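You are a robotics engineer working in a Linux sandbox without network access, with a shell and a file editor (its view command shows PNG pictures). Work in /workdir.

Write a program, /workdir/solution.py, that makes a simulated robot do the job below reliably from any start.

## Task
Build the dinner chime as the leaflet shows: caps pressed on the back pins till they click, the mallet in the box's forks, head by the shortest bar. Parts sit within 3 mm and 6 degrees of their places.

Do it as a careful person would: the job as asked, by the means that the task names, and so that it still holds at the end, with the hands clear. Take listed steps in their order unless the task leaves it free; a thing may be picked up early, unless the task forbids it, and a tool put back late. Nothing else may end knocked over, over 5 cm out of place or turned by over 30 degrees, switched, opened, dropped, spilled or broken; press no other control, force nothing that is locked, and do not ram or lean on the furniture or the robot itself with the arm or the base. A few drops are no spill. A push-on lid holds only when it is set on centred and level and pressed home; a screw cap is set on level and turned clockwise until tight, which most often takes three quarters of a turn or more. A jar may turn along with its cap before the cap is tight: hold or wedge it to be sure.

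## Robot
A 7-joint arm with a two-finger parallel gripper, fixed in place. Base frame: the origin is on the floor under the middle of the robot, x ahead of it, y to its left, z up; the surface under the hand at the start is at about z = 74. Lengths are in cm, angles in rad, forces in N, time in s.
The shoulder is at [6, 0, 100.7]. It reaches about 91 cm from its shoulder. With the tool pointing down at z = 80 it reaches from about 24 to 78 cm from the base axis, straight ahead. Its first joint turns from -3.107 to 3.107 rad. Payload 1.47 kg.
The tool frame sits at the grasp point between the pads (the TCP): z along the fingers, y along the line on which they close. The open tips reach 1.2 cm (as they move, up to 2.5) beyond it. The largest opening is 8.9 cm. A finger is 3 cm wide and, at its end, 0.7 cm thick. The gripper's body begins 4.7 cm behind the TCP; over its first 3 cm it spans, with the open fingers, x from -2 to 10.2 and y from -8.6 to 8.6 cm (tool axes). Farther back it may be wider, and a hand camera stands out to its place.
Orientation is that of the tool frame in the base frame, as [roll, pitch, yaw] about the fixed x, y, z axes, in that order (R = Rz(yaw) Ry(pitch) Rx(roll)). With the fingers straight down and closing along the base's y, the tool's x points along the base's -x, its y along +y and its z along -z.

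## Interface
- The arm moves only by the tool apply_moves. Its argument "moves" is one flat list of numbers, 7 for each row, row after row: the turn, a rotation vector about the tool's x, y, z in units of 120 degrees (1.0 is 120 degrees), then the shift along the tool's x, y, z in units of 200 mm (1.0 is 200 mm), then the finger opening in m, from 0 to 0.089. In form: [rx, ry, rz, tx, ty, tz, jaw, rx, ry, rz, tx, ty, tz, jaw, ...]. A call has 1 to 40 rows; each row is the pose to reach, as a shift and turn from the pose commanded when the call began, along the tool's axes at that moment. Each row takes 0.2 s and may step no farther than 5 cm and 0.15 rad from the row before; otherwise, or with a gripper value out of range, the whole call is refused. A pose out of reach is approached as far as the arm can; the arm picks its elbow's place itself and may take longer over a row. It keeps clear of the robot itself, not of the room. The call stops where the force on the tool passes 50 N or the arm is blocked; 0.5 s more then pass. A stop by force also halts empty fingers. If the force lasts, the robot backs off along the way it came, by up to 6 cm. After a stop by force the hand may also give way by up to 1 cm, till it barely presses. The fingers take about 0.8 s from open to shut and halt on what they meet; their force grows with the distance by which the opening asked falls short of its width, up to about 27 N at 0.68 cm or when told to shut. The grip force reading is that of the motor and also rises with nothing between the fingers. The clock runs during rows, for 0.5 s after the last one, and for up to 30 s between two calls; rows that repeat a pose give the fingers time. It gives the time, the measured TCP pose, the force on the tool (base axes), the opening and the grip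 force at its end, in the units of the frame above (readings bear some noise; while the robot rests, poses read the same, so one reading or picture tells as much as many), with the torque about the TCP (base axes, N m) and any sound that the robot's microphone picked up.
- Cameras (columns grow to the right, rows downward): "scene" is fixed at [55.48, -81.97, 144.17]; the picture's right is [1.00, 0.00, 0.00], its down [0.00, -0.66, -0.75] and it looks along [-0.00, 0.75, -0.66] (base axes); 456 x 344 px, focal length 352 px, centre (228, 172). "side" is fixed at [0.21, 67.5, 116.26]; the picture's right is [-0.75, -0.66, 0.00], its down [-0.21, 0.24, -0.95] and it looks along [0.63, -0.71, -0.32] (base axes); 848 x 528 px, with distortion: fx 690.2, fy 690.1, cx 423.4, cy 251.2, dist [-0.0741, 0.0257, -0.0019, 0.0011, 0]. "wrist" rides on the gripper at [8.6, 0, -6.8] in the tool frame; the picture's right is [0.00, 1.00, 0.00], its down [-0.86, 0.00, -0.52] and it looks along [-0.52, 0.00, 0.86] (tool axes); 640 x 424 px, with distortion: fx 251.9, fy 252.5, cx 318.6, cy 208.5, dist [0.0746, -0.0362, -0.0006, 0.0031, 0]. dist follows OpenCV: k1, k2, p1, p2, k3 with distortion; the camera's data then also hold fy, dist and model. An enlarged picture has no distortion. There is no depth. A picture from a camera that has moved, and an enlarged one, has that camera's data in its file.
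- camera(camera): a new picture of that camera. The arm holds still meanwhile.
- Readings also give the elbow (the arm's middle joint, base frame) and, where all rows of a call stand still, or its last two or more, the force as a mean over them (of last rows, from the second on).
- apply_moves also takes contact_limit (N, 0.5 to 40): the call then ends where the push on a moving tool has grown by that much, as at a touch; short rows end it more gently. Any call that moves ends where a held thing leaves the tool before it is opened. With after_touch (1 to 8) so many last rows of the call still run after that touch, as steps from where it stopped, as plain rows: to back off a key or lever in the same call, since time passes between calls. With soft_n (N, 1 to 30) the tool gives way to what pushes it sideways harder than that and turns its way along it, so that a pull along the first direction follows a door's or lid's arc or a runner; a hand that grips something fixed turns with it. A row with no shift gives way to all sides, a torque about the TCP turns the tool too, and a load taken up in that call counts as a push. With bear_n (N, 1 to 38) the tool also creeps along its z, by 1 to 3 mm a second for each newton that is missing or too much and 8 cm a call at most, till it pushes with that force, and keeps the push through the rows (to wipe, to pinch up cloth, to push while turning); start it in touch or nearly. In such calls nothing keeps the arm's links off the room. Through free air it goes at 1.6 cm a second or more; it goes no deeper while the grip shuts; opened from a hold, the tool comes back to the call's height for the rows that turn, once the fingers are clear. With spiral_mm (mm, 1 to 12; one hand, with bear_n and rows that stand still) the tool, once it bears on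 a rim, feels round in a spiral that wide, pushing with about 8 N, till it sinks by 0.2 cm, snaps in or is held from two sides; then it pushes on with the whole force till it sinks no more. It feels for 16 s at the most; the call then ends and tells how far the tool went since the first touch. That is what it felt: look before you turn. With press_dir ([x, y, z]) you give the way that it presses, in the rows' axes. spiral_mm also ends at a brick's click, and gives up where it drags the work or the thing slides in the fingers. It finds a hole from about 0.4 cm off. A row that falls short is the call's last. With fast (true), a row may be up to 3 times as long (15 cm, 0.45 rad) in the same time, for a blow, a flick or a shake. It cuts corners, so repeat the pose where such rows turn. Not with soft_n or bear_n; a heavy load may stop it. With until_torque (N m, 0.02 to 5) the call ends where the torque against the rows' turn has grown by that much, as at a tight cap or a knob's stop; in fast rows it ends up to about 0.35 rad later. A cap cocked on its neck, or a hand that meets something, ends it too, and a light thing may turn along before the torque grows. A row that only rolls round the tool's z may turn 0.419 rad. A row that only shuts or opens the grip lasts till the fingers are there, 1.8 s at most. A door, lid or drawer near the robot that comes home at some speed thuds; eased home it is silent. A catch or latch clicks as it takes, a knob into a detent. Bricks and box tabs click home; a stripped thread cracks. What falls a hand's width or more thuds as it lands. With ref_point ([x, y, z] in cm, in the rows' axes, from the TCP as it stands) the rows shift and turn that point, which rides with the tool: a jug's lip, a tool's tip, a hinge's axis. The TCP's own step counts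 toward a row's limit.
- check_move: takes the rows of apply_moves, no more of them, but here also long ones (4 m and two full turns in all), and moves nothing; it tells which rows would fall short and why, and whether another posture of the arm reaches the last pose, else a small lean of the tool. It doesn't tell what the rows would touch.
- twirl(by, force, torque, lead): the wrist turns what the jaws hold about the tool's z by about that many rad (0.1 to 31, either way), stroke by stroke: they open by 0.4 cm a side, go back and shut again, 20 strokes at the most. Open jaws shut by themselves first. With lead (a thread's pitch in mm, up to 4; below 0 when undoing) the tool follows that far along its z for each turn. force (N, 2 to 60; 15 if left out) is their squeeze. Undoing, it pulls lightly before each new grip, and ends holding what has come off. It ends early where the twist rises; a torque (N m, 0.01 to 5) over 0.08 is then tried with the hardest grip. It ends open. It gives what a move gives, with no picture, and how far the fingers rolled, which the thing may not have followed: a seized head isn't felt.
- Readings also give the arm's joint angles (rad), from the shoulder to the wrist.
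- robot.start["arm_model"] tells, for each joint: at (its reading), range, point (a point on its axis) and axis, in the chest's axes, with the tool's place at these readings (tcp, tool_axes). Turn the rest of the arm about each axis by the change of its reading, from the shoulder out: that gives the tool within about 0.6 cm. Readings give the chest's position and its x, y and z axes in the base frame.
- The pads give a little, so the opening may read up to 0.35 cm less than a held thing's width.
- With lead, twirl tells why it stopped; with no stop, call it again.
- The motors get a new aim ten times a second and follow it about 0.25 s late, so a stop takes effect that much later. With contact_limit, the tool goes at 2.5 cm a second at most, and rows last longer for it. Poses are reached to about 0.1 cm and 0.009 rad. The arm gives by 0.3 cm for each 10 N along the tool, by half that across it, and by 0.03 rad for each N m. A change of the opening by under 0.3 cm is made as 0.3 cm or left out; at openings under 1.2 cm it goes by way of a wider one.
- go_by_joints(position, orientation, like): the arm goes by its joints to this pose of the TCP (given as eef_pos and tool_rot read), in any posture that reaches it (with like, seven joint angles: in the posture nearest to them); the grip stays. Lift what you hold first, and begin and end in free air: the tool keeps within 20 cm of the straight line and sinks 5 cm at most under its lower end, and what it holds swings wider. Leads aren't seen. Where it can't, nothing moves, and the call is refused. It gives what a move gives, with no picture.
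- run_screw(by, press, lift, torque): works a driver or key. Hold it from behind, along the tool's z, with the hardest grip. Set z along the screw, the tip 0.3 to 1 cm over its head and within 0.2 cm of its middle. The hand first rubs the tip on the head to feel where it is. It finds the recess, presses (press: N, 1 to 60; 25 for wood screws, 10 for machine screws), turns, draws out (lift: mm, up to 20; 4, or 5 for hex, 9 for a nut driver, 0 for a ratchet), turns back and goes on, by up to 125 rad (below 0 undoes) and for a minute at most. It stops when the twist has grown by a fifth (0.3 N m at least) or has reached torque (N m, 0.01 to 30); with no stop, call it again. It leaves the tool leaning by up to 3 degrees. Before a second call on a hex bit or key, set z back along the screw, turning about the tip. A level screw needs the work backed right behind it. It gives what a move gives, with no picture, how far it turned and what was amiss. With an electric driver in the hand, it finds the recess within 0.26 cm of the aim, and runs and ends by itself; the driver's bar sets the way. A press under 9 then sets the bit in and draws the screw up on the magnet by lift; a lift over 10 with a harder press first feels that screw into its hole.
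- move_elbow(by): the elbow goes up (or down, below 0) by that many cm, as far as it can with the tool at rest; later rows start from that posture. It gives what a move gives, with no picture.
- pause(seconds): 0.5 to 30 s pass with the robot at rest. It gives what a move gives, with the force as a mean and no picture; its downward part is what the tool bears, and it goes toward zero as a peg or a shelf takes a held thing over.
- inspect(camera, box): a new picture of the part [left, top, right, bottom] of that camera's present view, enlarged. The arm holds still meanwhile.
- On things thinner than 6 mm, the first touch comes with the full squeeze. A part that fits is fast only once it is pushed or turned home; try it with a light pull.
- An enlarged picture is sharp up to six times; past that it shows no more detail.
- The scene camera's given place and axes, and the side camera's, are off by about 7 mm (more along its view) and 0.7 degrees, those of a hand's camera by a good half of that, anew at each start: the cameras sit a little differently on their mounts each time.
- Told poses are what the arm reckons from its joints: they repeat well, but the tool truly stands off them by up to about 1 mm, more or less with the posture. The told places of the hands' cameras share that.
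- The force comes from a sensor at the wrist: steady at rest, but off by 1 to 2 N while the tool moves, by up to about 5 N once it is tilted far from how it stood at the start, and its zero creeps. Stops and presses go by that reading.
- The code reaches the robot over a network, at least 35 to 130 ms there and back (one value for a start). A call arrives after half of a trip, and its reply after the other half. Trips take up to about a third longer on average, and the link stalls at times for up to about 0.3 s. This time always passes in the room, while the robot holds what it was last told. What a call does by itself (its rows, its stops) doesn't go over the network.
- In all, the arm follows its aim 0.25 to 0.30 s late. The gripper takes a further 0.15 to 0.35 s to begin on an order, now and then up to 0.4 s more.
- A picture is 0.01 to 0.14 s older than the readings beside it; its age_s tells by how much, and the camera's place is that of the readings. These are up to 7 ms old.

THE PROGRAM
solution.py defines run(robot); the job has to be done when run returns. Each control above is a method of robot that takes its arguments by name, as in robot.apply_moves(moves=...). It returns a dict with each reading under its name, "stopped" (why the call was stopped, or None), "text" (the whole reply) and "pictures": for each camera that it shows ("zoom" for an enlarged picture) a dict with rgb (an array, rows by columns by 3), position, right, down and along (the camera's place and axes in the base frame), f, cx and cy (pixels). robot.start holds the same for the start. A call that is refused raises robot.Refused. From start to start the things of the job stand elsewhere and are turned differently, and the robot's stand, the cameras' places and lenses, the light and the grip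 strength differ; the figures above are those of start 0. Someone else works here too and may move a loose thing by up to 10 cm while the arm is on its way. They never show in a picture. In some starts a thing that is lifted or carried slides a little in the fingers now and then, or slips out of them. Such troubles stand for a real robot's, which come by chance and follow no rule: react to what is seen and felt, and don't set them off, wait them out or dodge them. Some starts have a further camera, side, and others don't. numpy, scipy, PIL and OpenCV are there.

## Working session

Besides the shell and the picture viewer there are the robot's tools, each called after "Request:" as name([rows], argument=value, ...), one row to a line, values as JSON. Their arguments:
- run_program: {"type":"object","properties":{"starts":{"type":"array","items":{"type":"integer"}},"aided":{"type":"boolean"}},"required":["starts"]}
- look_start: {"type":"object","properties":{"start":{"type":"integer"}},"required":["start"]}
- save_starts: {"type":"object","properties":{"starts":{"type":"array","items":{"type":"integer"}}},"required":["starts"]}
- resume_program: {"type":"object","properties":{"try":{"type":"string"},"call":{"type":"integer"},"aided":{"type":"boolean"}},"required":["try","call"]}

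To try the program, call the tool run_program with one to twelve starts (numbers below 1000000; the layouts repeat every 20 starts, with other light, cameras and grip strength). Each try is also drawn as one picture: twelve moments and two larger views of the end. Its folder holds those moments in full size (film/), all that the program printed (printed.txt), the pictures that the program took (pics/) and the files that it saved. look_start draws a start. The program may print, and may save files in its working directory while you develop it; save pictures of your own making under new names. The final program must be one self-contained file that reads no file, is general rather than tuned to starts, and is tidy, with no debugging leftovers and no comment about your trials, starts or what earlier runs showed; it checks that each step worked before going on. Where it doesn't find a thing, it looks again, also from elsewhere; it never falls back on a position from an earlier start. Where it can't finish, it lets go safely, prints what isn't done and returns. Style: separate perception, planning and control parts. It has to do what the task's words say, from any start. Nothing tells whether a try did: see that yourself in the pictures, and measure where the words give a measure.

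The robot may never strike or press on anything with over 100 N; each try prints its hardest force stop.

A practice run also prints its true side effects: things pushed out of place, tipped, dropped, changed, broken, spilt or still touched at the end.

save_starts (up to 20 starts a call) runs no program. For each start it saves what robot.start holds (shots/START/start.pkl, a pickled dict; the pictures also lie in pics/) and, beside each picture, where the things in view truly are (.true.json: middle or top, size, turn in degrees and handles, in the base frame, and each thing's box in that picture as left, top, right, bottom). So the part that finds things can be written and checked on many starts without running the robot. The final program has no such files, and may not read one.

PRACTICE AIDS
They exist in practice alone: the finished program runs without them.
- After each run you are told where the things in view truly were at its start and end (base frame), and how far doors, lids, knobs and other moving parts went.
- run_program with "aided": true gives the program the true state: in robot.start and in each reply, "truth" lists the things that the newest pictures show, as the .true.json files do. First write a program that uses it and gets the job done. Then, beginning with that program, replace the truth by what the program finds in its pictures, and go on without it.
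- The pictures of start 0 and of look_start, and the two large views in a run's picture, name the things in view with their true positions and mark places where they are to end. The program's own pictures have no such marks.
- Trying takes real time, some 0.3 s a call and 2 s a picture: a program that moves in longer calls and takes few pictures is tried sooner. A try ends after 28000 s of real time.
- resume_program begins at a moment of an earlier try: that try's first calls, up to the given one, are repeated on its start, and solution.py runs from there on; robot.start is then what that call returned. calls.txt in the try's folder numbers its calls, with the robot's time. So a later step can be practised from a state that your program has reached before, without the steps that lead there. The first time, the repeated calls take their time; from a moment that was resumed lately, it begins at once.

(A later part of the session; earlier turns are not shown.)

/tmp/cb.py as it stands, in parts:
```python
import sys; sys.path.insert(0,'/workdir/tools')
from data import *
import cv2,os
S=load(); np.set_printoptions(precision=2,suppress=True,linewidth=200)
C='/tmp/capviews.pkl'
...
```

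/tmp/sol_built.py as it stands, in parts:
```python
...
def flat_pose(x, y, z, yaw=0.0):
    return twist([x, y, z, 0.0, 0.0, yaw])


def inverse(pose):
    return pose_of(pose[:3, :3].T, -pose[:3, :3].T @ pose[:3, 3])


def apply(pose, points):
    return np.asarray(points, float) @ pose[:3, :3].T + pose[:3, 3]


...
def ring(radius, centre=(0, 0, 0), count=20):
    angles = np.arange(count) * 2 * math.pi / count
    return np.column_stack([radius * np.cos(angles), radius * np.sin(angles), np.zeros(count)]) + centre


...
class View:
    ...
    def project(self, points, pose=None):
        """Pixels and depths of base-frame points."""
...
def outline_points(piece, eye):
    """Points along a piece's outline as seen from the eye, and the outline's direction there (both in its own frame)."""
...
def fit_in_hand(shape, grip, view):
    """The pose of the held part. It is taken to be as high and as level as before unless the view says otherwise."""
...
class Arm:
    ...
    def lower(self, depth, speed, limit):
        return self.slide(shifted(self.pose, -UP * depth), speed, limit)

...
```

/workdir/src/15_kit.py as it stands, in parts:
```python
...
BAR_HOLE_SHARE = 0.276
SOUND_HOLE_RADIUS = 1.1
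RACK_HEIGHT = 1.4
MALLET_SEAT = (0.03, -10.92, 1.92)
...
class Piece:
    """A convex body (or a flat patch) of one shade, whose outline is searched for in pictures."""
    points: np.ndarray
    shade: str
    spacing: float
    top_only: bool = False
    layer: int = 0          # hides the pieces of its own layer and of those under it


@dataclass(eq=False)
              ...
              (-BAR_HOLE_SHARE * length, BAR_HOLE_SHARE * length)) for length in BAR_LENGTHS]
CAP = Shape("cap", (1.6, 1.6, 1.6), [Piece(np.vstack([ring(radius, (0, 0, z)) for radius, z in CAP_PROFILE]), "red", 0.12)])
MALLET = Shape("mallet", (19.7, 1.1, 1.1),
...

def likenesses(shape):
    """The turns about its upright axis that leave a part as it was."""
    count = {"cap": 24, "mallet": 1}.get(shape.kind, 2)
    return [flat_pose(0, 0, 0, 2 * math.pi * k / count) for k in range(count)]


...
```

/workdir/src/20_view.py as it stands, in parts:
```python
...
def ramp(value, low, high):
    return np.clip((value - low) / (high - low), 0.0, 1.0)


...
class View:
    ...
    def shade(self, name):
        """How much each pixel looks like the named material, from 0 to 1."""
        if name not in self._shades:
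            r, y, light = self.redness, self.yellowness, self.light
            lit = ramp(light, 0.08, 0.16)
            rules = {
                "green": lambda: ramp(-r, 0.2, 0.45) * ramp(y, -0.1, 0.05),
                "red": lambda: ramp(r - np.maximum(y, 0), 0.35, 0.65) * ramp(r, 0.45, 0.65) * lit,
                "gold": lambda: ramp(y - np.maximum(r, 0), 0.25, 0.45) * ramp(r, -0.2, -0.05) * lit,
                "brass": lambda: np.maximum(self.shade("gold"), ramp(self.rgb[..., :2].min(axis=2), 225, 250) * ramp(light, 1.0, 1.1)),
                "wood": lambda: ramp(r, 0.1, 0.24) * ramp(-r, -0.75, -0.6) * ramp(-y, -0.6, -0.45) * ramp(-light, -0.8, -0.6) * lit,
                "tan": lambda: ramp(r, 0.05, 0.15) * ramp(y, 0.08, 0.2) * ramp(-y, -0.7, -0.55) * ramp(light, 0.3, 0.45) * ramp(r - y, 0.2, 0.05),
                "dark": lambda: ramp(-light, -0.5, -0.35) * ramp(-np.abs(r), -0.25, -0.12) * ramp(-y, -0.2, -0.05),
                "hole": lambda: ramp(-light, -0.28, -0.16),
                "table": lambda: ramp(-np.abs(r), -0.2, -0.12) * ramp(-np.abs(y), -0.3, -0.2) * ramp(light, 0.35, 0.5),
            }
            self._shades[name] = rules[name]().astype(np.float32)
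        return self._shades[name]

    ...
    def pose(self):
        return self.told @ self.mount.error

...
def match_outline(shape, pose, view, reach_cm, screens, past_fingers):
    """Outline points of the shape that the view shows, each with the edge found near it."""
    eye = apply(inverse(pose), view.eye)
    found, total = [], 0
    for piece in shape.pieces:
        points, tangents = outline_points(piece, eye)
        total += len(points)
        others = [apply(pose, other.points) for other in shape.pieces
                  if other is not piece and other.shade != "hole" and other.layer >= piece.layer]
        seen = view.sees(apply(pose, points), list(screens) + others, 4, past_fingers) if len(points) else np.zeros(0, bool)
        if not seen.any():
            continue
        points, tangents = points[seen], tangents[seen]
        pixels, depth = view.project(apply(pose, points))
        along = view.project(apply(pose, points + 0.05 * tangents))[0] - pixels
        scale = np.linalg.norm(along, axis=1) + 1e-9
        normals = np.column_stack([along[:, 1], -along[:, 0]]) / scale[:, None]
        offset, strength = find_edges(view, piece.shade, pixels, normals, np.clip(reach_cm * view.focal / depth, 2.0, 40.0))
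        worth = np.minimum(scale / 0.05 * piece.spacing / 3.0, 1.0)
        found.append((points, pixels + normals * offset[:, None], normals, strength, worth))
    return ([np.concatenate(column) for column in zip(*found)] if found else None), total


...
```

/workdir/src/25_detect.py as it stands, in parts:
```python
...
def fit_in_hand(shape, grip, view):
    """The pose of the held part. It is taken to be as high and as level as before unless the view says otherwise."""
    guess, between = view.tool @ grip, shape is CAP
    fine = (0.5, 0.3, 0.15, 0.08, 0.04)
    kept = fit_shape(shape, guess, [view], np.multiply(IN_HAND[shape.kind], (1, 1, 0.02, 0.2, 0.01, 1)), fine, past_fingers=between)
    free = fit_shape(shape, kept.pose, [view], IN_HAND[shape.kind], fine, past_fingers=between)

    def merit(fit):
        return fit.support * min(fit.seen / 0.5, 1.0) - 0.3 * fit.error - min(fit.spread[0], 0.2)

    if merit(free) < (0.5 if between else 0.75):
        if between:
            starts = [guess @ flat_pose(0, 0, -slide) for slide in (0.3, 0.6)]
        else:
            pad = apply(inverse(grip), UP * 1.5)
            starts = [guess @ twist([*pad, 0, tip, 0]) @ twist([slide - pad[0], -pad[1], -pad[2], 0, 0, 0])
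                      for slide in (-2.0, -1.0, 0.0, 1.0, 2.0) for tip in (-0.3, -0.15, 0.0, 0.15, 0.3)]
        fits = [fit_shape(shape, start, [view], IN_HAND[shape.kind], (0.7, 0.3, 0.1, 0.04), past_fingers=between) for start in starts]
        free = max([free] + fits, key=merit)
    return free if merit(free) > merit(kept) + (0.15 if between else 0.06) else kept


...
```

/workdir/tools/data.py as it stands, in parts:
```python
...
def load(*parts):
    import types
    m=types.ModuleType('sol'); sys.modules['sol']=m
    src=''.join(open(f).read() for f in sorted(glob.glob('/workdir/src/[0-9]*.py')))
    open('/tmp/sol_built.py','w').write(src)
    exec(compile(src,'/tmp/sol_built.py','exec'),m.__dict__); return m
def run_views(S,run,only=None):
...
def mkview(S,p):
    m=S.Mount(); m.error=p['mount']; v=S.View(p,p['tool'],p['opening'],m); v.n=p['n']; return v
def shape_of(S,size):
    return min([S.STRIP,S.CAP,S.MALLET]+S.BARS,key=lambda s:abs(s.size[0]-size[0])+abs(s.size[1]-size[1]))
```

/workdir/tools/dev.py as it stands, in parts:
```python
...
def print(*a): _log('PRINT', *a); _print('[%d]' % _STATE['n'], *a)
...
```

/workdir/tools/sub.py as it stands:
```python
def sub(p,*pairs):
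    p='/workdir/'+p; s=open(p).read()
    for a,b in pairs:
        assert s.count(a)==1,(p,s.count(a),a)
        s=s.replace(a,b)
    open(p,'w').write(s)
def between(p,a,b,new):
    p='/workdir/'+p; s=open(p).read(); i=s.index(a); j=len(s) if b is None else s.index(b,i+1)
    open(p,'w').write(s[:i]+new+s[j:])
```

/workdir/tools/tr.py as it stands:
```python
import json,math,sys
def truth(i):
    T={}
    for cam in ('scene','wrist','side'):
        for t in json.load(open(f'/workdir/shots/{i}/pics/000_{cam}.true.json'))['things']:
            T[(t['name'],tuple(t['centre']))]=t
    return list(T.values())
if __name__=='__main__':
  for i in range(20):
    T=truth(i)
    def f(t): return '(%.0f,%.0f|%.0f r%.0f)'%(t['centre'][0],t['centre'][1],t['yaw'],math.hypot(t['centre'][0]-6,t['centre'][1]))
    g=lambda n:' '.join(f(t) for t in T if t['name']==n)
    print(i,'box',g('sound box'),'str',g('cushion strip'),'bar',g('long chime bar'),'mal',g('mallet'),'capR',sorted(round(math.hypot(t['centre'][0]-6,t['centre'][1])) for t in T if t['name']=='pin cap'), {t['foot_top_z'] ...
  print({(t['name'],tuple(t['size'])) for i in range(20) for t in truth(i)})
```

```bash
cd /workdir && cat > /tmp/e2.py <<'EOF'
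import sys; sys.path.insert(0,'/workdir/tools')
from sub import *
sub('src/20_view.py', ('''                "red": lambda: ramp(r - np.maximum(y, 0), 0.35, 0.65) * ramp(r, 0.45, 0.65) * lit,
''','''                "maroon": lambda: ramp(r - np.maximum(y, 0), 0.35, 0.65) * ramp(r, 0.45, 0.65),
                "red": lambda: self.shade("maroon") * lit,
'''))
sub('src/15_kit.py', ('"red", 0.12','"maroon", 0.12'))
EOF
python /tmp/e2.py; python /tmp/cb.py 0.6 | grep -v start50
```

```text
009_start41 159 sup 0.55 err 0.69 e [-0.24  0.05  0.1 ] d [-0.07  0.03 -0.02] tilt 1
009_start41 162 sup 0.74 err 0.56 e [-0.57  0.05  0.42] d [ 0.01 -0.01  0.  ] tilt 11
009_start45 170 sup 0.82 err 0.54 e [-0.23  0.19  0.02] d [0.04 0.02 0.01] tilt 0
009_start45 230 sup 0.60 err 0.50 e [-0.21 -0.02 -0.05] d [-0.05  0.03 -0.01] tilt 179
009_start45 233 sup 0.54 err 0.69 e [-0.15  0.04 -0.03] d [0.01 0.   0.  ] tilt 179
009_start45 238 sup 0.55 err 0.52 e [-0.24  0.08 -0.05] d [-0.01  0.01 -0.  ] tilt 179
009_start45 243 sup 0.60 err 0.62 e [-0.17 -0.02 -0.1 ] d [ 0.01 -0.01  0.  ] tilt 179
009_start45 248 sup 0.57 err 0.60 e [-0.22  0.02 -0.08] d [ 0.03 -0.    0.  ] tilt 180
009_start45 253 sup 0.57 err 0.63 e [-0.04  0.05 -0.11] d [0.21 0.01 0.03] tilt 178
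009_start45 258 sup 0.74 err 0.53 e [-0.37 -0.12 -0.02] d [-0.03 -0.01  0.  ] tilt 168
009_start51 206 sup 0.57 err 0.63 e [-0.06 -0.06  0.11] d [ 0.03 -0.03  0.02] tilt 0
009_start51 209 sup 0.48 err 0.74 e [ 0.12 -0.02  0.02] d [ 0.02 -0.    0.01] tilt 2
009_start52 169 sup 0.59 err 0.58 e [-0.01 -0.04 -0.07] d [ 0.01 -0.    0.  ] tilt 1
009_start52 217 sup 0.55 err 0.43 e [ 0.17 -0.01 -0.17] d [-0. -0. -0.] tilt 2
009_start54 208 sup 0.54 err 0.44 e [-0.13  0.16  0.08] d [-0.01 -0.01 -0.  ] tilt 0
009_start55 143 sup 0.71 err 0.58 e [-0.3  -0.    0.04] d [-0.01  0.01 -0.  ] tilt 0
018_start43 506 sup 0.50 err 0.62 e [-0.06 -0.14  0.02] d [-0.02 -0.02 -0.01] tilt 1
018_start43 509 sup 0.53 err 0.63 e [-0.1 -0.1 -0. ] d [ 0.  0. -0.] tilt 1
021_start121 140 sup 0.55 err 0.57 e [-0.19 -0.02  0.02] d [ 0.01 -0.01  0.  ] tilt 0
021_start123 162 sup 0.57 err 0.47 e [-0.05  0.01 -0.03] d [-0.01 -0.03 -0.  ] tilt 1
021_start123 165 sup 0.59 err 0.48 e [-0.14  0.04  0.01] d [ 0. -0.  0.] tilt 1
021_start126 214 sup 0.57 err 0.62 e [-0.08 -0.11  0.08] d [-0.02 -0.06 -0.01] tilt 1
021_start126 217 sup 0.59 err 0.75 e [-0.07 -0.11  0.02] d [ 0.01 -0.    0.  ] tilt 1
021_start127 140 sup 0.52 err 0.57 e [-0.02 -0.06  0.08] d [-0.02  0.02 -0.01] tilt 0
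021_start127 143 sup 0.55 err 0.61 e [-0.02 -0.02  0.11] d [-0.   -0.01 -0.  ] tilt 0
021_start127 185 sup 0.58 err 0.55 e [ 0.02 -0.02  0.11] d [-0.03  0.02 -0.01] tilt 0
021_start129 210 sup 0.55 err 0.59 e [-0.12 -0.01 -0.05] d [0.02 0.03 0.01] tilt 1
021_start129 213 sup 0.55 err 0.68 e [-0.07  0.01  0.04] d [0.01 0.01 0.  ] tilt 0
021_start131 208 sup 0.54 err 0.54 e [-0.16  0.07  0.01] d [-0.13  0.07 -0.07] tilt 1
021_start131 211 sup 0.59 err 0.57 e [-0.09  0.06  0.02] d [-0.01 -0.02 -0.  ] tilt 1
207 mean [ 0.71  0.57 -0.09  0.01  0.03 -0.01  0.01  0.  ] sd [0.09 0.08 0.11 0.07 0.08 0.05 0.04 0.04] sup pct [0.5  0.58 0.71]
```

```bash
cd /workdir && for pl in 0.025 0.04; do sed "s/^S=load();/S=load(); S.CAP.play=$pl;/" /tmp/cb.py > /tmp/cb2.py; python /tmp/cb2.py 0.66 | grep -v "start50\|tilt 1[67]"; done; grep -h -A1 "in_hand cap" runs/0{09,16,17,18,21}*/log.txt | awk '/in_hand/{split($0,a,"<"); split(a[2],b,"[ |]"); if (b[3]>0.1||b[3]<-0.1) {print; getline; print}}' | cut -c1-170
```

```text
009_start41 162 sup 0.76 err 0.61 e [-0.57  0.05  0.42] d [ 0.01 -0.01  0.  ] tilt 11
009_start45 170 sup 0.89 err 0.72 e [-0.23  0.19  0.02] d [0.04 0.02 0.01] tilt 0
009_start45 248 sup 0.64 err 0.81 e [-0.22  0.02 -0.08] d [ 0.03 -0.    0.  ] tilt 180
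009_start52 217 sup 0.61 err 0.60 e [ 0.17 -0.01 -0.17] d [-0. -0. -0.] tilt 2
009_start55 143 sup 0.86 err 0.89 e [-0.3  -0.    0.04] d [-0.01  0.01 -0.  ] tilt 0
021_start123 162 sup 0.63 err 0.67 e [-0.05  0.01 -0.03] d [-0.01 -0.03 -0.  ] tilt 1
021_start123 165 sup 0.65 err 0.66 e [-0.14  0.04  0.01] d [ 0. -0.  0.] tilt 1
021_start127 140 sup 0.63 err 0.87 e [-0.02 -0.06  0.08] d [-0.02  0.02 -0.01] tilt 0
021_start129 213 sup 0.63 err 0.84 e [-0.07  0.01  0.04] d [0.01 0.01 0.  ] tilt 0
207 mean [ 0.82  0.79 -0.09  0.01  0.03 -0.01  0.01  0.  ] sd [0.09 0.13 0.11 0.07 0.08 0.05 0.04 0.03] sup pct [0.63 0.71 0.83]
009_start41 162 sup 0.88 err 1.07 e [-0.57  0.05  0.42] d [ 0.01 -0.01  0.  ] tilt 11
009_start45 170 sup 0.98 err 1.02 e [-0.23  0.19  0.02] d [0.04 0.02 0.01] tilt 0
009_start55 143 sup 0.97 err 1.18 e [-0.3  -0.    0.04] d [-0.01  0.01 -0.  ] tilt 0
207 mean [ 0.92  1.13 -0.09  0.01  0.03 -0.01  0.01  0.  ] sd [0.06 0.18 0.11 0.07 0.08 0.05 0.04 0.03] sup pct [0.74 0.84 0.94]
[159 262s] in_hand cap (-1.12 0.04 2.65|-180.0 -2.3 -0.0) <-0.36 -0.04 -0.46|0.0 -12.7 0.0> sup 0.80 seen 1.00 err 0.55 sd [0.6  0.04 0.54 0.26 2.3  0.06]
[159 262s]    TRUE pin cap in tool [-0.49 -0.01  2.18] est-true [-0.48 -0.09 -0.62] tilt 1 est 12.5
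[253 400s] in_hand cap (-0.51 0.03 2.45|180.0 2.7 0.0) <0.01 -0.00 -0.24|-0.0 -10.6 -0.0> sup 0.72 seen 1.00 err 0.56 sd [0.57 0.04 0.43 0.26 2.36 0.06]
[253 400s]    TRUE pin cap in tool [-0.24 -0.02  2.35] est-true [-0.22  0.14 -0.14] tilt 178 est 10.3
[240 367s] in_hand cap (-0.75 -0.05 2.52|180.0 13.3 -0.0) <-0.04 0.05 -0.25|-0.0 -28.3 -0.0> sup 0.65 seen 1.00 err 0.65 sd [0.37 0.05 0.33 0.27 2.17 0.06]
[240 367s]    TRUE pin cap in tool [-0.41  0.03  2.28] est-true [-0.27  0.08 -0.32] tilt 91 est 28.4
[215 328s] in_hand cap (-0.94 -0.02 2.37|179.9 -27.7 0.3) <-0.26 0.20 -0.22|-0.0 -0.6 -0.0> sup 0.83 seen 1.00 err 0.45 sd [0.41 0.04 0.52 0.24 0.94 0.06]
[215 328s]    TRUE pin cap in tool [-0.96  0.02  2.29] est-true [ 0.07  0.03 -0.05] tilt 1 est 0.8
[214 332s] in_hand cap (-0.94 -0.00 2.19|-180.0 -38.5 0.0) <0.02 0.00 0.16|0.0 2.5 -0.0> sup 0.83 seen 1.00 err 0.42 sd [0.43 0.05 0.87 0.28 3.21 0.06]
[214 332s]    TRUE pin cap in tool [-1.07  0.05  2.31] est-true [0.04 0.05 0.17] tilt 1 est 2.0
[164 264s] in_hand cap (-0.99 0.09 2.46|180.0 -16.3 0.0) <-0.10 0.01 -0.20|-0.0 -5.7 0.0> sup 0.83 seen 1.00 err 0.54 sd [0.31 0.05 0.65 0.26 1.19 0.06]
[164 264s]    TRUE pin cap in tool [-0.8  -0.03  2.32] est-true [-0.17 -0.04 -0.19] tilt 0 est 5.7
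[511 749s] in_hand cap (-0.53 0.07 2.24|-172.0 0.6 -94.1) <-0.06 0.10 -0.15|0.0 -0.0 -0.0> sup 0.75 seen 1.00 err 0.58 sd [0.05 0.28 0.36 0.28 0.27 0.06]
[511 749s]    TRUE pin cap in tool [-0.32  0.05  2.14] est-true [-0.12 -0.15 -0.12] tilt 0 est 0.1
[851 1093s] in_hand cap (-0.87 0.02 2.47|-177.2 -14.7 -10.9) <-0.16 0.01 -0.36|-0.0 -0.0 -0.0> sup 0.66 seen 1.00 err 0.50 sd [0.2  0.06 0.35 0.27 0.28 0.06]
[851 1093s]    TRUE pin cap in tool [-0.69 -0.04  2.59] est-true [ 0.09 -0.2   0.07] tilt 1 est 0.2
[921 1205s] in_hand cap (-0.78 0.02 2.25|172.4 13.0 149.3) <0.07 -0.04 -0.11|-0.0 -0.0 0.0> sup 0.68 seen 1.00 err 0.40 sd [0.18 0.11 0.34 0.26 0.27 0.06]
[921 1205s]    TRUE pin cap in tool [-0.9  -0.11  2.34] est-true [ 0.1  -0.13  0.12] tilt 1 est 0.2
[1024 1343s] in_hand cap (-0.80 0.02 2.27|-169.0 10.3 -132.7) <0.08 0.12 -0.15|0.0 -0.0 0.0> sup 0.68 seen 1.00 err 0.53 sd [0.14 0.15 0.33 0.27 0.27 0.06]
[1024 1343s]    TRUE pin cap in tool [-0.88 -0.09  2.34] est-true [ 0.07 -0.11  0.08] tilt 1 est 0.3
[179 289s] in_hand cap (-0.71 0.06 2.29|-168.1 -9.3 -52.5) <-0.08 0.01 -0.14|0.0 0.0 0.0> sup 0.77 seen 1.00 err 0.53 sd [0.13 0.16 0.33 0.27 0.27 0.06]
[179 289s]    TRUE pin cap in tool [-0.71 -0.02  2.3 ] est-true [ 0.01 -0.07  0.  ] tilt 0 est 0.3
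[235 363s] in_hand cap (-0.92 0.06 2.45|158.8 6.0 104.8) <0.01 -0.09 -0.29|0.0 -0.1 -0.0> sup 0.73 seen 1.00 err 0.66 sd [0.07 0.2  0.47 0.28 0.26 0.06]
[235 363s]    TRUE pin cap in tool [-0.65 -0.12  2.29] est-true [ 0.19 -0.18 -0.26] tilt 2 est 0.3
[216 345s] in_hand cap (-0.77 0.08 2.34|-174.7 -14.1 -20.8) <-0.12 -0.04 -0.20|0.0 0.0 -0.0> sup 0.64 seen 1.00 err 0.60 sd [0.19 0.09 0.34 0.26 0.28 0.06]
[216 345s]    TRUE pin cap in tool [-0.76 -0.02  2.32] est-true [ 0.07 -0.07 -0.02] tilt 0 est 0.0
[661 875s] in_hand cap (-1.51 -0.05 2.62|-164.9 33.1 -153.7) <0.19 0.02 -0.65|0.1 -0.0 0.0> sup 0.60 seen 1.00 err 0.71 sd [0.17 0.09 0.73 0.27 0.28 0.06]
[661 875s]    TRUE pin cap in tool [-0.98 -0.09  2.35] est-true [ 0.02  0.28 -0.53] tilt 0 est 0.1
[196 305s] in_hand cap (-0.78 -0.02 2.31|-165.1 1.7 -96.5) <0.03 0.11 -0.18|0.0 0.0 -0.0> sup 0.71 seen 1.00 err 0.56 sd [0.06 0.23 0.39 0.28 0.26 0.06]
[196 305s]    TRUE pin cap in tool [-0.63  0.11  2.33] est-true [-0.14  0.14 -0.02] tilt 0 est 0.2
[389 578s] in_hand cap (-0.90 -0.02 2.36|-167.2 7.9 -121.3) <0.14 0.17 -0.21|0.0 0.0 0.0> sup 0.74 seen 1.00 err 0.49 sd [0.11 0.21 0.41 0.28 0.26 0.06]
[389 578s]    TRUE pin cap in tool [-0.78  0.14  2.3 ] est-true [-0.18 -0.05 -0.09] tilt 0 est 0.1
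[279 429s] in_hand cap (-0.82 -0.05 2.37|163.6 14.8 130.7) <-0.03 -0.03 -0.18|0.1 -0.1 0.0> sup 0.71 seen 1.00 err 0.52 sd [0.13 0.13 0.38 0.27 0.27 0.06]
[279 429s]    TRUE pin cap in tool [-0.6  -0.04  2.41] est-true [-0.13  0.18 -0.05] tilt 0 est 0.2
[418 620s] in_hand cap (-0.82 -0.05 2.39|170.9 20.1 155.0) <-0.03 -0.04 -0.19|0.0 -0.0 -0.0> sup 0.70 seen 1.00 err 0.46 sd [0.17 0.07 0.38 0.26 0.28 0.06]
[418 620s]    TRUE pin cap in tool [-0.73 -0.04  2.49] est-true [-0.06  0.1   0.06] tilt 0 est 0.0
[537 773s] in_hand cap (-1.44 0.04 2.74|-138.8 -9.6 -79.2) <-0.00 0.01 -0.11|0.1 0.0 -0.0> sup 0.73 seen 1.00 err 0.41 sd [0.05 0.06 0.53 0.25 0.26 0.06]
[537 773s]    TRUE pin cap in tool [-1.51 -0.05  2.79] est-true [ 0.06 -0.07  0.09] tilt 3 est 0.4
[634 899s] in_hand cap (-0.20 0.05 2.23|180.0 -0.0 146.9) <0.20 -0.06 -0.28|-0.0 0.0 0.0> sup 0.64 seen 1.00 err 0.72 sd [0.23 0.14 0.28 0.27 0.28 0.06]
[634 899s]    TRUE pin cap in tool [-0.19 -0.    2.05] est-true [-0.03 -0.05 -0.18] tilt 0 est 0.5
[212 336s] in_hand cap (-1.49 -0.02 2.69|-162.1 -24.5 -37.9) <-0.24 0.17 -0.72|-0.0 0.0 0.0> sup 0.51 seen 1.00 err 0.64 sd [0.29 0.2  0.92 0.28 0.28 0.06]
[212 336s]    TRUE pin cap in tool [-0.77  0.04  2.2 ] est-true [-0.38  0.05 -0.79] tilt 1 est 0.1
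[201 408s] in_hand cap (-0.68 0.04 2.28|-166.0 5.5 -110.9) <-0.02 0.04 -0.12|0.0 -0.0 0.0> sup 0.69 seen 1.00 err 0.57 sd [0.09 0.17 0.31 0.28 0.26 0.06]
[201 408s]    TRUE pin cap in tool [-0.56  0.04  2.2 ] est-true [-0.07  0.07 -0.11] tilt 0 est 0.1
[228 369s] in_hand cap (-0.80 0.03 2.13|-176.6 29.8 -173.4) <-0.04 0.02 0.11|0.1 0.1 0.0> sup 0.75 seen 1.00 err 0.46 sd [0.12 0.04 0.37 0.24 0.27 0.06]
[228 369s]    TRUE pin cap in tool [-0.89 -0.02  2.21] est-true [ 0.04 -0.05  0.11] tilt 1 est 0.3
[168 284s] in_hand cap (-0.55 -0.06 2.06|-165.9 5.0 -109.0) <0.04 -0.06 0.12|-0.0 -0.0 -0.0> sup 0.83 seen 1.00 err 0.48 sd [0.06 0.14 0.25 0.27 0.25 0.06]
[168 284s]    TRUE pin cap in tool [-0.58  0.03  2.11] est-true [-0.    0.09  0.05] tilt 0 est 0.2
[217 350s] in_hand cap (-1.29 -0.06 2.50|-157.1 19.9 -128.9) <0.12 0.13 -0.45|-0.0 -0.0 0.0> sup 0.49 seen 1.00 err 0.64 sd [0.16 0.18 0.64 0.27 0.27 0.06]
[217 350s]    TRUE pin cap in tool [-0.83  0.04  2.18] est-true [-0.24  0.09 -0.5 ] tilt 1 est 0.5
[209 331s] in_hand cap (-0.78 0.11 2.29|-168.2 9.4 -127.8) <-0.01 0.16 -0.16|-0.0 -0.0 0.0> sup 0.79 seen 1.00 err 0.46 sd [0.14 0.14 0.31 0.27 0.27 0.06]
[209 331s]    TRUE pin cap in tool [-0.66  0.05  2.21] est-true [-0.11 -0.02 -0.11] tilt 0 est 0.3
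```

```bash
cd /workdir && python - <<'EOF'
import glob,re
from collections import Counter
c=Counter()
for f in sorted(glob.glob('runs/0*/log.txt')):
    L=open(f).read().split('\n')
    for i,l in enumerate(L):
        if '-- press_home' in l:
            k=0; heard=None
            for m in L[i+1:i+9]:
                if "contact_limit" not in m: break
                k+=1
                if 'heard' in m.lower(): heard=k; break
            c[heard]+=1
            if heard is None: print(f,l, 'before heard' if any('heard' in m.lower() for m in L[i-4:i]) else '')
print(c)
EOF
awk '/===== cap of the short bar/{f=1} /===== cap of the shortest/{f=0} f' runs/021_start126/log.txt | tail -9 | cut -c1-250;  awk '/===== front cush/{f=1} /===== longest/{f=0} f' runs/021_start124/log.txt | cut -c1-200 | head -70
```

```text
runs/016_start45/log.txt [858 1118s] -- press_home 
runs/016_start49/log.txt [419 660s] -- press_home 
runs/021_start121/log.txt [214 340s] -- press_home 
runs/021_start126/log.txt [219 354s] -- press_home 
Counter({2: 88, 3: 6, None: 4, 1: 4, 5: 1})
[193 317s] fit_box box (61.73 -8.69 78.46|0.0 -0.0 -88.6) <0.02 0.03 0.06|0.0 -0.0 0.2> sup 0.96 seen 0.40 err 0.56 sd [0.09 0.07 0.11 0.05 0.04 0.04]
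[194 318s]    apply 3  [67.45, -11.51, 84.57] F [0.0, 0.3, -0.1] o 1.56 g 27.8 J -0.4 1.8 0.4 0.6 -0.4 e123 
[195 321s]    apply 9 {'contact_limit': 4.0} [67.45, -11.44, 83.36] F [-0.3, 0.3, 0.5] o 1.56 g 27.9 J -0.4 1.8 0.4 0.6 -0.4 e123 stopped in row 9: TOUCH
[195 321s] -- press_home
[196 322s]    apply 3 {'contact_limit': 8.0} [67.46, -11.46, 83.36] F [-0.9, 0.6, 0.8] o 1.56 g 28.3 J -0.4 1.8 0.4 0.6 -0.4 e123 stopped in row 3: TOUCH
[197 324s]    apply 4 {'contact_limit': 12.0} [67.48, -11.47, 83.32] F [-3.9, 0.6, 9.6] o 1.56 g 28.3 J -0.4 1.8 0.4 0.6 -0.4 e123 
[198 325s]    apply 5 {'contact_limit': 16.0} [67.52, -11.5, 83.04] F [-9.9, 2.2, 20.5] o 1.56 g 27.9 J -0.4 1.8 0.5 0.6 -0.4 e123 heard: snap
[199 328s]    apply 1  [67.52, -11.5, 83.02] F [0.1, 0.5, 0.3] o 2.56 g 0.1 J -0.4 1.8 0.4 0.6 -0.4 e123 
[200 329s]    apply 6  [67.53, -11.4, 85.61] F [-0.1, 0.4, 0.1] o 2.56 g 0.1 J -0.4 1.8 0.4 0.6 -0.4 e124 
[38 72s] ===== front cushion strip table_z 73.99
[38 72s] plan strip (34.47 -64.57 74.49|0.0 0.0 129.9) ('c0.5', array([-50.08,   8.  ,   0.  ]), 't16 s59.9', '(-0.45 -0.00 2.33|-180.0 -8.0 0.0)')
[38 72s] -- take
[39 76s]    apply 16  [34.57, -64.56, 87.08] F [0.2, 0.0, 0.0] o 5.08 g 0.1 J -0.5 1.1 0.5 1.1 -0.5 e116 
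[40 76s] update 40 s21(34.5 -64.4 q0.79) c2(28.9 -50.5 q0.80) c2(21.0 -55.4 q0.80) n 10
[41 80s]    apply 17 {'contact_limit': 6.0} [34.56, -64.49, 79.64] F [0.1, 0.1, 0.2] o 3.08 g 0.1 J -0.4 1.2 0.5 0.9 -0.5 e113 
[42 80s] update 42 s21(34.5 -64.4 q0.80) n 10
[43 82s]    apply 2 {'contact_limit': 6.0} [34.62, -64.46, 79.08] F [-0.1, 0.2, -0.1] o 3.08 g 0.1 J -0.4 1.2 0.5 0.9 -0.5 e113 
[44 84s]    apply 8 {'contact_limit': 4.0} [34.65, -64.55, 76.94] F [0.2, 0.3, 0.0] o 3.08 g 0.0 J -0.4 1.2 0.5 0.9 -0.5 e112 
[45 85s]    apply 1  [34.61, -64.55, 76.96] F [0.7, -0.5, 0.4] o 1.71 g 27.9 J -0.4 1.2 0.5 0.9 -0.5 e112 
[46 87s]    apply 6 {'contact_limit': 10.0} [34.58, -64.55, 79.48] F [0.2, 0.2, -0.6] o 1.71 g 28.2 J -0.4 1.2 0.5 1.0 -0.5 e113 
[46 87s] -- seat
[47 89s]    apply 4  [34.64, -64.54, 86.94] F [0.0, 0.3, -0.4] o 1.71 g 27.8 J -0.5 1.1 0.4 1.1 -0.5 e116 
[48 93s]    apply 19  [50.9, -44.57, 86.93] F [0.2, 0.1, -0.4] o 1.71 g 27.7 J -0.1 1.4 0.2 1.1 -1.8 e121 
[49 93s] in_hand strip (-2.76 0.03 2.27|-180.0 -7.4 -0.0) <-2.30 -0.03 -0.26|0.0 -0.6 0.0> sup 0.94 seen 0.62 err 0.19 sd [0.3  0.07 0.63 0.57 0.51 0.06]
[49 93s]    TRUE cushion strip in tool [-0.39  0.04  2.38] est-true [-1.59 -1.75 -0.21] tilt 0 est 0.4
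[49 93s] fit_box box (52.85 -46.85 78.38|-0.0 -0.0 -137.7) <-0.04 0.00 -0.01|-0.0 -0.0 0.1> sup 0.91 seen 0.54 err 0.66 sd [0.14 0.12 0.13 0.05 0.05 0.08]
[50 96s]    apply 9 {'contact_limit': 6.0} [52.61, -42.79, 84.79] F [0.3, 0.1, -0.4] o 1.71 g 28.0 J -0.1 1.4 0.2 1.1 -1.7 e120 
[51 96s] in_hand strip (-2.71 0.03 2.28|-180.0 -7.4 -0.0) <0.06 0.00 0.00|0.0 0.0 -0.0> sup 0.94 seen 0.63 err 0.28 sd [0.26 0.06 0.06 0.11 0.08 0.05]
[51 96s]    TRUE cushion strip in tool [-0.48 -0.05  2.37] est-true [-1.43 -1.7  -0.2 ] tilt 1 est 0.3
[51 96s] fit_box box (52.91 -46.85 78.40|-0.0 0.0 -137.7) <-0.04 0.04 0.01|-0.0 0.0 0.0> sup 0.92 seen 0.54 err 0.71 sd [0.08 0.14 0.12 0.05 0.05 0.07]
[52 98s]    apply 3  [52.54, -42.88, 84.5] F [0.1, 0.0, -0.4] o 1.71 g 27.7 J -0.1 1.4 0.2 1.0 -1.7 e120 
[53 100s]    apply 17 {'contact_limit': 4.0} [52.6, -42.94, 84.03] F [0.2, 0.1, 0.3] o 1.71 g 27.6 J -0.1 1.4 0.2 1.0 -1.7 e120 stopped in row 6: TOUCH
[54 104s]    apply 21 {'bear_n': 6.0, 'press_dir': [-0.1355811448782528, -0.008513206374593206, 0.990729669723647]} [52.56, -42.94, 84.03] F [-1.3, -0.2, 5.6] o 1.71 g 27.7 J -0.1 1.4 0.2 1.0 -1.7 e12
[55 121s]    apply 3 {'bear_n': 6.0, 'press_dir': [-0.13558114487825274, -0.00554098351430371, 0.9907507510242908], 'spiral_mm': 5} [52.29, -42.42, 84.04] F [-3.8, -1.1, 6.0] o 1.71 g 27.9 J -0.1 1.5 
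[56 122s]    apply 2  [52.57, -42.09, 84.42] F [-0.2, 0.2, -0.5] o 1.71 g 27.7 J -0.1 1.5 0.2 1.0 -1.7 e121 
[57 124s]    apply 4 {'contact_limit': 6.0} [52.63, -42.91, 84.87] F [-0.1, 0.2, -0.4] o 1.71 g 27.9 J -0.1 1.4 0.2 1.1 -1.7 e120 
[58 124s] in_hand strip (-2.73 0.03 2.27|-180.0 -7.4 -0.1) <-0.02 -0.00 0.00|0.0 -0.0 0.0> sup 0.93 seen 0.62 err 0.27 sd [0.22 0.06 0.06 0.11 0.08 0.05]
[58 124s]    TRUE cushion strip in tool [-0.44  0.07  2.44] est-true [-1.56 -1.67 -0.13] tilt 0 est 0.1
[58 124s] fit_box box (52.87 -46.88 78.40|0.0 0.0 -137.7) <0.05 -0.00 0.01|0.0 0.0 -0.0> sup 0.92 seen 0.55 err 0.66 sd [0.08 0.13 0.12 0.05 0.05 0.07]
[59 125s]    apply 3  [52.55, -42.81, 84.53] F [0.0, 0.3, -0.6] o 1.71 g 27.9 J -0.1 1.4 0.2 1.1 -1.7 e120 
[60 127s]    apply 18 {'contact_limit': 4.0} [52.55, -42.83, 84.11] F [-0.2, 0.0, 0.7] o 1.71 g 28.4 J -0.1 1.4 0.2 1.0 -1.7 e120 stopped in row 5: TOUCH
[61 132s]    apply 21 {'bear_n': 6.0, 'press_dir': [-0.12665887804737275, 0.00554758330367322, 0.9919308206378457]} [52.61, -42.88, 84.06] F [-1.8, 1.7, 5.4] o 1.71 g 27.7 J -0.1 1.4 0.2 1.0 -1.7 e120
[62 149s]    apply 3 {'bear_n': 6.0, 'press_dir': [-0.13260824048560846, -0.001578587449787762, 0.9911672727733571], 'spiral_mm': 5} [52.49, -42.25, 84.05] F [-2.1, -1.7, 6.2] o 1.71 g 28.1 J -0.1 1.5
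[63 150s]    apply 2  [52.63, -41.92, 84.32] F [0.0, 0.2, -0.4] o 1.71 g 27.8 J -0.1 1.5 0.2 1.0 -1.7 e121 
[64 151s]    apply 2  [52.7, -41.97, 87.11] F [0.1, -0.1, -0.8] o 1.71 g 28.1 J -0.1 1.4 0.2 1.1 -1.7 e121 
[65 152s]    apply 3  [52.45, -42.91, 86.95] F [0.2, 0.2, -0.3] o 1.71 g 27.5 J -0.1 1.4 0.2 1.1 -1.7 e121 
[66 152s] in_hand strip (-2.72 0.03 2.27|-180.0 -7.4 -0.1) <0.01 -0.00 0.00|0.0 -0.0 0.0> sup 0.95 seen 0.62 err 0.25 sd [0.3  0.06 0.06 0.11 0.08 0.05]
[66 152s]    TRUE cushion strip in tool [-0.47  0.07  2.4 ] est-true [-1.53 -1.64 -0.16] tilt 0 est 0.1
[66 152s] fit_box box (52.86 -46.83 78.39|-0.0 -0.0 -137.8) <-0.03 -0.04 0.00|-0.0 -0.0 -0.1> sup 0.91 seen 0.62 err 0.55 sd [0.07 0.12 0.13 0.05 0.05 0.05]
[67 154s]    apply 7 {'contact_limit': 6.0} [52.59, -42.84, 84.77] F [-0.1, 0.4, -0.4] o 1.71 g 27.8 J -0.1 1.4 0.2 1.1 -1.7 e120 
[68 154s] in_hand strip (-2.72 0.03 2.27|-180.0 -7.4 -0.1) <-0.01 0.00 0.00|0.0 -0.0 -0.0> sup 0.95 seen 0.62 err 0.30 sd [0.21 0.06 0.06 0.11 0.08 0.05]
[68 154s]    TRUE cushion strip in tool [-0.49 -0.    2.46] est-true [-1.47 -1.68 -0.1 ] tilt 0 est 0.1
[68 154s] fit_box box (52.90 -46.84 78.41|0.0 0.0 -137.7) <-0.02 0.04 0.02|0.0 0.0 0.1> sup 0.92 seen 0.54 err 0.70 sd [0.08 0.14 0.12 0.05 0.05 0.08]
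[69 156s]    apply 3  [52.6, -42.78, 84.57] F [0.1, 0.2, -0.6] o 1.71 g 27.6 J -0.1 1.4 0.2 1.0 -1.7 e120 
[70 157s]    apply 18 {'contact_limit': 4.0} [52.64, -42.86, 84.04] F [-0.2, 0.3, 0.5] o 1.71 g 27.6 J -0.1 1.4 0.2 1.0 -1.7 e120 stopped in row 6: TOUCH
[71 162s]    apply 21 {'bear_n': 6.0, 'press_dir': [-0.13260824048560846, 0.0005874195529154136, 0.9911683557769486]} [52.68, -42.9, 84.04] F [-2.0, 1.9, 5.8] o 1.71 g 27.9 J -0.1 1.4 0.2 1.0 -1.7 e12
[72 179s]    apply 3 {'bear_n': 6.0, 'press_dir': [-0.13260824048560846, -0.0015785874497877758, 0.9911672727733571], 'spiral_mm': 5} [52.67, -42.27, 84.03] F [-2.1, -1.4, 6.0] o 1.71 g 27.8 J -0.1 1.
[73 180s]    apply 2  [52.85, -41.92, 84.5] F [0.1, 0.0, -0.4] o 1.71 g 28.0 J -0.1 1.5 0.2 1.0 -1.7 e120 
[73 180s] PRINT front cushion strip: it did not go on
[73 180s] -- put_down
[74 181s]    apply 2  [52.88, -42.0, 87.04] F [0.4, 0.3, -0.3] o 1.71 g 27.4 J -0.1 1.4 0.2 1.1 -1.7 e121 
[75 184s]    apply 10  [38.77, -29.44, 87.0] F [0.1, 0.1, -0.1] o 1.71 g 28.2 J -0.1 2.3 0.2 0.8 -1.7 e130 
[76 188s]    apply 17 {'contact_limit': 4.0} [38.84, -29.36, 78.7] F [0.2, 0.1, -0.2] o 1.71 g 27.7 J -0.1 2.4 0.3 0.6 -1.8 e128 
[77 191s]    apply 11 {'contact_limit': 3.0} [38.76, -29.41, 76.95] F [0.0, 0.0, -0.5] o 1.71 g 28.4 J -0.1 2.4 0.3 0.5 -1.8 e128 stopped in row 11: TOUCH
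[78 192s]    apply 1  [38.76, -29.41, 76.95] F [0.1, 0.0, -0.5] o 2.73 g 0.0 J -0.1 2.4 0.3 0.5 -1.8 e128 
[79 195s]    apply 13  [38.76, -29.4, 87.02] F [0.1, 0.1, 0.1] o 2.73 g 0.1 J -0.1 2.3 0.2 0.8 -1.7 e130 
[79 195s] ===== front cushion strip table_z 73.99
[79 195s] -- examine strip [ 37.11 -31.11  74.64]
[80 199s]    apply 15  [30.04, -36.78, 89.19] F [0.1, 0.1, 0.1] o 8.89 g 0.1 J -0.2 2.4 0.0 0.7 -0.2 e130 
[82 201s]    apply 5  [42.11, -36.01, 89.11] F [-0.1, 0.2, -0.1] o 8.89 g 0.1 J -0.1 2.1 0.0 0.7 -0.0 e129 
[84 203s]    apply 5  [42.7, -23.98, 89.17] F [-0.1, 0.3, 0.0] o 8.89 g 0.1 J -0.0 2.4 -0.1 0.7 0.3 e130 
[85 203s] fit_box box (52.91 -46.83 78.39|-0.0 0.0 -137.7) <-0.02 0.00 0.00|-0.0 0.0 -0.0> sup 1.00 seen 0.01 err 0.10 sd [2.91 5.   1.   0.06 0.06 1.38]
[86 205s]    apply 7  [48.12, -42.04, 98.67] F [0.0, 0.3, -0.3] o 8.89 g 0.1 J -0.1 1.9 0.0 0.7 -0.0 e129 
[87 205s] fit_box box (52.85 -46.84 78.36|-0.0 0.0 -137.8) <0.03 -0.03 -0.03|-0.0 0.0 -0.2> sup 0.94 seen 0.96 err 0.48 sd [0.12 0.11 0.2  0.05 0.05 0.06]
[87 205s] lumps [(array([ 38.53, -30.42,  75.66]), 2457)]
[88 208s]    apply 8  [44.05, -22.28, 89.05] F [-0.2, 0.1, 0.0] o 8.89 g 0.0 J -0.0 2.4 -0.1 0.7 0.3 e130 
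[90 210s]    apply 5  [43.84, -34.39, 89.2] F [0.1, -0.1, -0.3] o 8.89 g 0.1 J -0.1 2.1 0.0 0.7 -0.0 e129 
[92 212s]    apply 5  [31.88, -35.58, 89.13] F [-0.1, 0.2, -0.3] o 8.89 g 0.2 J -0.2 2.4 0.0 0.7 -0.2 e130 
[93 212s] lumps [(array([ 39.04, -29.91,  75.64]), 2482)]
```

```bash
cd /workdir && cat > /tmp/sh.py <<'EOF'
import sys; sys.path.insert(0,'/workdir/tools')
from data import *
import cv2
S=load(); ims=[]
def outline(im,v,shape,pose,col):
    for pc in shape.pieces:
        pts,_=S.outline_points(pc,S.apply(S.inverse(pose),v.eye))
        for u in v.project(S.apply(pose,pts))[0]: cv2.circle(im,(int(round(u[0])),int(round(u[1]))),0,col,-1)
for a in sys.argv[1:]:
    run,n=a.split(':'); n=int(n)
    p=run_views(S,run,lambda p:p['n']==n)[0]; v=mkview(S,p); sh=shape_of(S,p['holding'])
    im=np.ascontiguousarray(p['rgb'][:,:,::-1]); f=S.fit_in_hand(sh,p['grip'],v)
    outline(im,v,sh,v.tool@p['grip'],(255,0,255)); outline(im,v,sh,f.pose,(255,255,0))
    ims.append(im); print(a,f.support,f.error,f.spread)
cv2.imwrite('/workdir/viz/a.png',cv2.resize(np.hstack(ims),None,fx=2/len(ims),fy=2/len(ims)))
EOF
python /tmp/sh.py 021_start124:49
```

```text
021_start124:49 0.9359986110129415 0.19283804776305669 [0.03020176 0.00725118 0.06251977 0.00999495 0.0089376  0.00108213]
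```

View /workdir/viz/a.png

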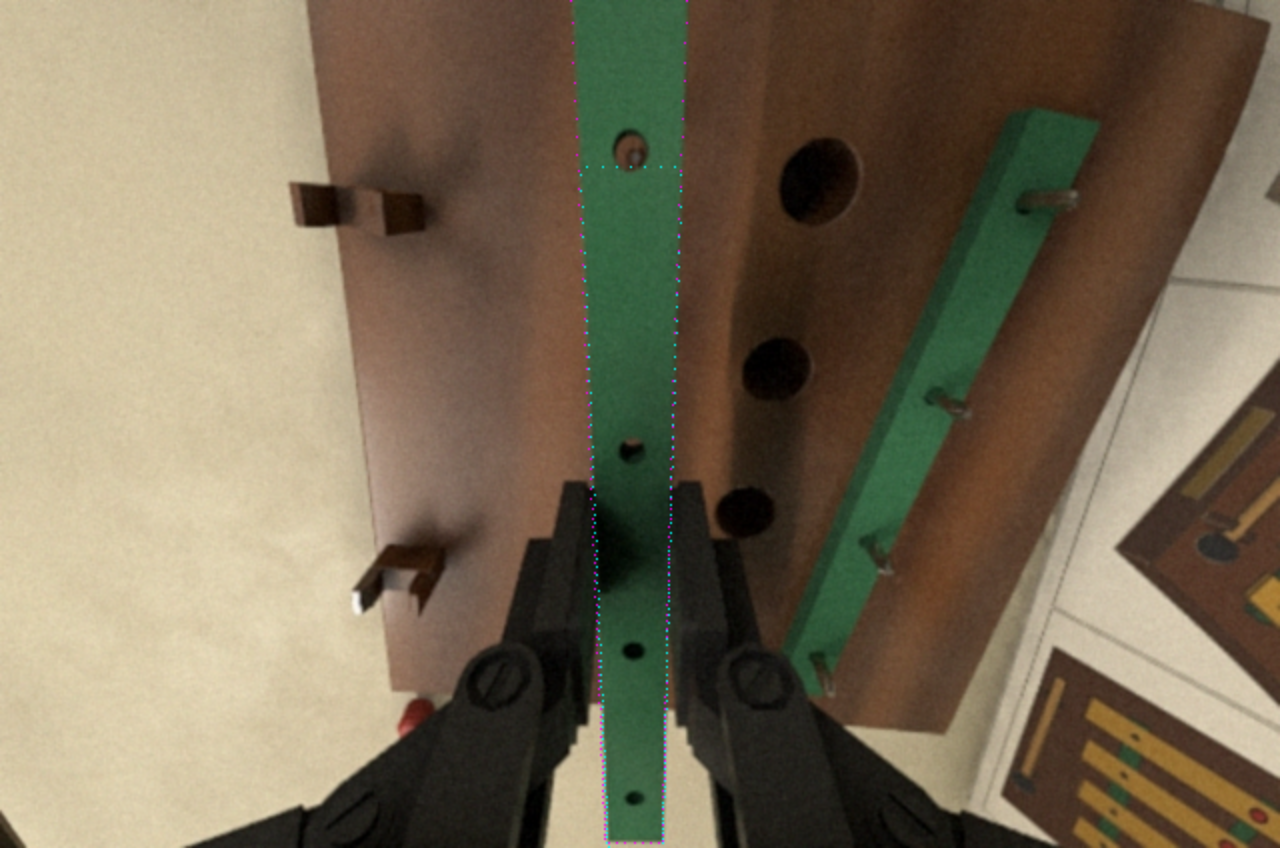

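```bash
cd /workdir && cat > /tmp/sb.py <<'EOF'
import sys; sys.path.insert(0,'/workdir/tools')
from data import *
import cv2,os,time
S=load(); np.set_printoptions(precision=2,suppress=True,linewidth=200)
C='/tmp/longviews.pkl'
if not os.path.exists(C):
    D=[]
    for run in sorted(glob.glob('/workdir/runs/009*')+glob.glob('/workdir/runs/021*')):
        run=run.split('/')[-1]
        P=run_views(S,run,lambda p:p['holding'] is not None and p['holding'][0]>2)
        last=None
        for b in P:
            b['run']=run
            if last is None or b['n']>last+5: D.append(b)
            last=b['n']
    pickle.dump(D,open(C,'wb'))
D=pickle.load(open(C,'rb')); R={}
slide=float(sys.argv[1]); t0=time.time(); rng=np.random.default_rng(0)
for p in D:
    sh=shape_of(S,p['holding']); v=mkview(S,p)
    if sh is S.MALLET and len(sys.argv)<3: continue
    f=S.fit_in_hand(sh,p['grip']@S.flat_pose(slide*rng.choice([-1,1]),0,0),v); t=min(p['truth'],key=lambda t:np.linalg.norm(np.array(t['centre'])-(v.tool@p['grip'])[:3,3]))
    e=f.pose[:3,:3].T@(f.pose[:3,3]-t['centre']); d=f.pose[:3,:3].T@(f.pose-v.tool@p['grip'])[:3,3]
    R.setdefault(sh.kind,[]).append([f.support,f.error,f.spread[0],*e,*d])
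    if f.support<0.6 or abs(e[0])>0.3: print(p['run'],p['n'],sh.size[0],'sup %.2f err %.2f'%(f.support,f.error),'e',e,'d',d,'tilt',t['tilt'])
for k,r in R.items(): r=np.array(r); print(k,len(r),'mean',r.mean(0),'sd',r.std(0),'sup pct',np.percentile(r[:,0],[1,10,50]))
print(time.time()-t0)
EOF
python /tmp/sb.py 0; python /tmp/sb.py 0.6
cat > /tmp/e3.py <<'EOF'
import sys; sys.path.insert(0,'/workdir/tools')
from sub import *
sub('src/15_kit.py', ('''    layer: int = 0          # hides the pieces of its own layer and of those under it
''','''    layer: int = 0          # hides the pieces of its own layer and of those under it
    hollow: bool = False    # its shade lies round it
'''), ('''SOUND_HOLE_RADIUS = 1.1
''','''SOUND_HOLE_RADIUS, PIN_HOLE_RADIUS = 1.1, 0.3
'''), ('''def likenesses(shape):''','''def close_up(shape):
    """A part as it shows from near by, with the rims of its holes."""
    rims = [Piece(ring(PIN_HOLE_RADIUS, (x, 0, shape.size[2] / 2)), shape.pieces[0].shade, 0.15, layer=1, hollow=True)
            for x in shape.holes]
    return replace(shape, pieces=shape.pieces + rims, play=0.025)


def likenesses(shape):'''))
sub('src/20_view.py', ('''normals = np.column_stack([along[:, 1], -along[:, 0]]) / scale[:, None]''','''normals = np.column_stack([along[:, 1], -along[:, 0]]) / scale[:, None] * (-1 if piece.hollow else 1)'''))
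sub('src/25_detect.py', ('''    guess, between = view.tool @ grip, shape is CAP
''','''    guess, between, shape = view.tool @ grip, shape is CAP, close_up(shape)
'''))
EOF
python /tmp/e3.py;  python /tmp/sb.py 0; python /tmp/sb.py 0.6; python /tmp/sb.py 1.5
```

```text
021_start124 49 21.0 sup 0.94 err 0.19 e [-2.37  0.01 -0.2 ] d [-2.3  -0.03 -0.24] tilt 0
021_start124 58 21.0 sup 0.93 err 0.27 e [-2.29  0.03 -0.13] d [-0.02 -0.    0.  ] tilt 0
021_start124 66 21.0 sup 0.95 err 0.25 e [-2.24  0.04 -0.16] d [ 0.01 -0.    0.  ] tilt 0
strip 51 mean [ 0.97  0.31  0.01 -0.1  -0.03 -0.01 -0.03 -0.02 -0.01] sd [0.03 0.06 0.01 0.55 0.05 0.08 0.33 0.05 0.05] sup pct [0.9  0.93 0.98]
bar 91 mean [ 0.96  0.39  0.01 -0.02  0.    0.04 -0.02 -0.01  0.02] sd [0.04 0.07 0.02 0.1  0.07 0.06 0.06 0.04 0.06] sup pct [0.84 0.92 0.97]
10.632341384887695
021_start124 49 21.0 sup 0.95 err 0.19 e [-2.08  0.01 -0.2 ] d [-2.02 -0.03 -0.24] tilt 0
021_start124 58 21.0 sup 0.94 err 0.24 e [-2.29  0.03 -0.09] d [-0.02 -0.    0.05] tilt 0
021_start124 66 21.0 sup 0.95 err 0.24 e [-1.84  0.04 -0.16] d [ 0.42 -0.    0.  ] tilt 0
strip 51 mean [ 0.98  0.29  0.02 -0.1  -0.03 -0.03 -0.03 -0.02 -0.03] sd [0.02 0.06 0.02 0.5  0.05 0.09 0.29 0.05 0.08] sup pct [0.93 0.95 0.99]
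bar 91 mean [ 0.96  0.39  0.02 -0.01  0.    0.05 -0.02 -0.01  0.02] sd [0.04 0.08 0.02 0.1  0.07 0.06 0.06 0.04 0.06] sup pct [0.84 0.93 0.97]
15.377547264099121
strip 51 mean [ 0.95  0.43  0.01  0.03 -0.03  0.04  0.1  -0.02  0.04] sd [0.04 0.05 0.   0.06 0.05 0.06 0.44 0.05 0.07] sup pct [0.85 0.89 0.95]
bar 91 mean [ 0.93  0.43  0.01  0.    0.    0.04 -0.   -0.01  0.02] sd [0.03 0.07 0.   0.1  0.07 0.06 0.06 0.04 0.06] sup pct [0.85 0.88 0.93]
24.087289094924927
strip 51 mean [ 0.95  0.41  0.01  0.02 -0.03  0.03  0.09 -0.02  0.03] sd [0.04 0.05 0.   0.07 0.06 0.07 0.42 0.05 0.07] sup pct [0.84 0.9  0.96]
bar 91 mean [ 0.93  0.43  0.01  0.    0.    0.05 -0.   -0.01  0.02] sd [0.03 0.07 0.   0.09 0.06 0.06 0.06 0.04 0.07] sup pct [0.85 0.88 0.94]
28.849626541137695
021_start124 58 21.0 sup 0.87 err 0.38 e [-5.79  0.03 -0.05] d [-3.52 -0.    0.12] tilt 0
strip 51 mean [ 0.95  0.4   0.01 -0.09 -0.03  0.04 -0.02 -0.02  0.04] sd [0.04 0.05 0.01 0.81 0.06 0.07 0.59 0.05 0.07] sup pct [0.83 0.89 0.96]
bar 91 mean [ 0.94  0.4   0.01  0.    0.    0.05  0.   -0.01  0.03] sd [0.04 0.06 0.   0.09 0.06 0.06 0.07 0.04 0.07] sup pct [0.83 0.89 0.95]
94.24393701553345
```

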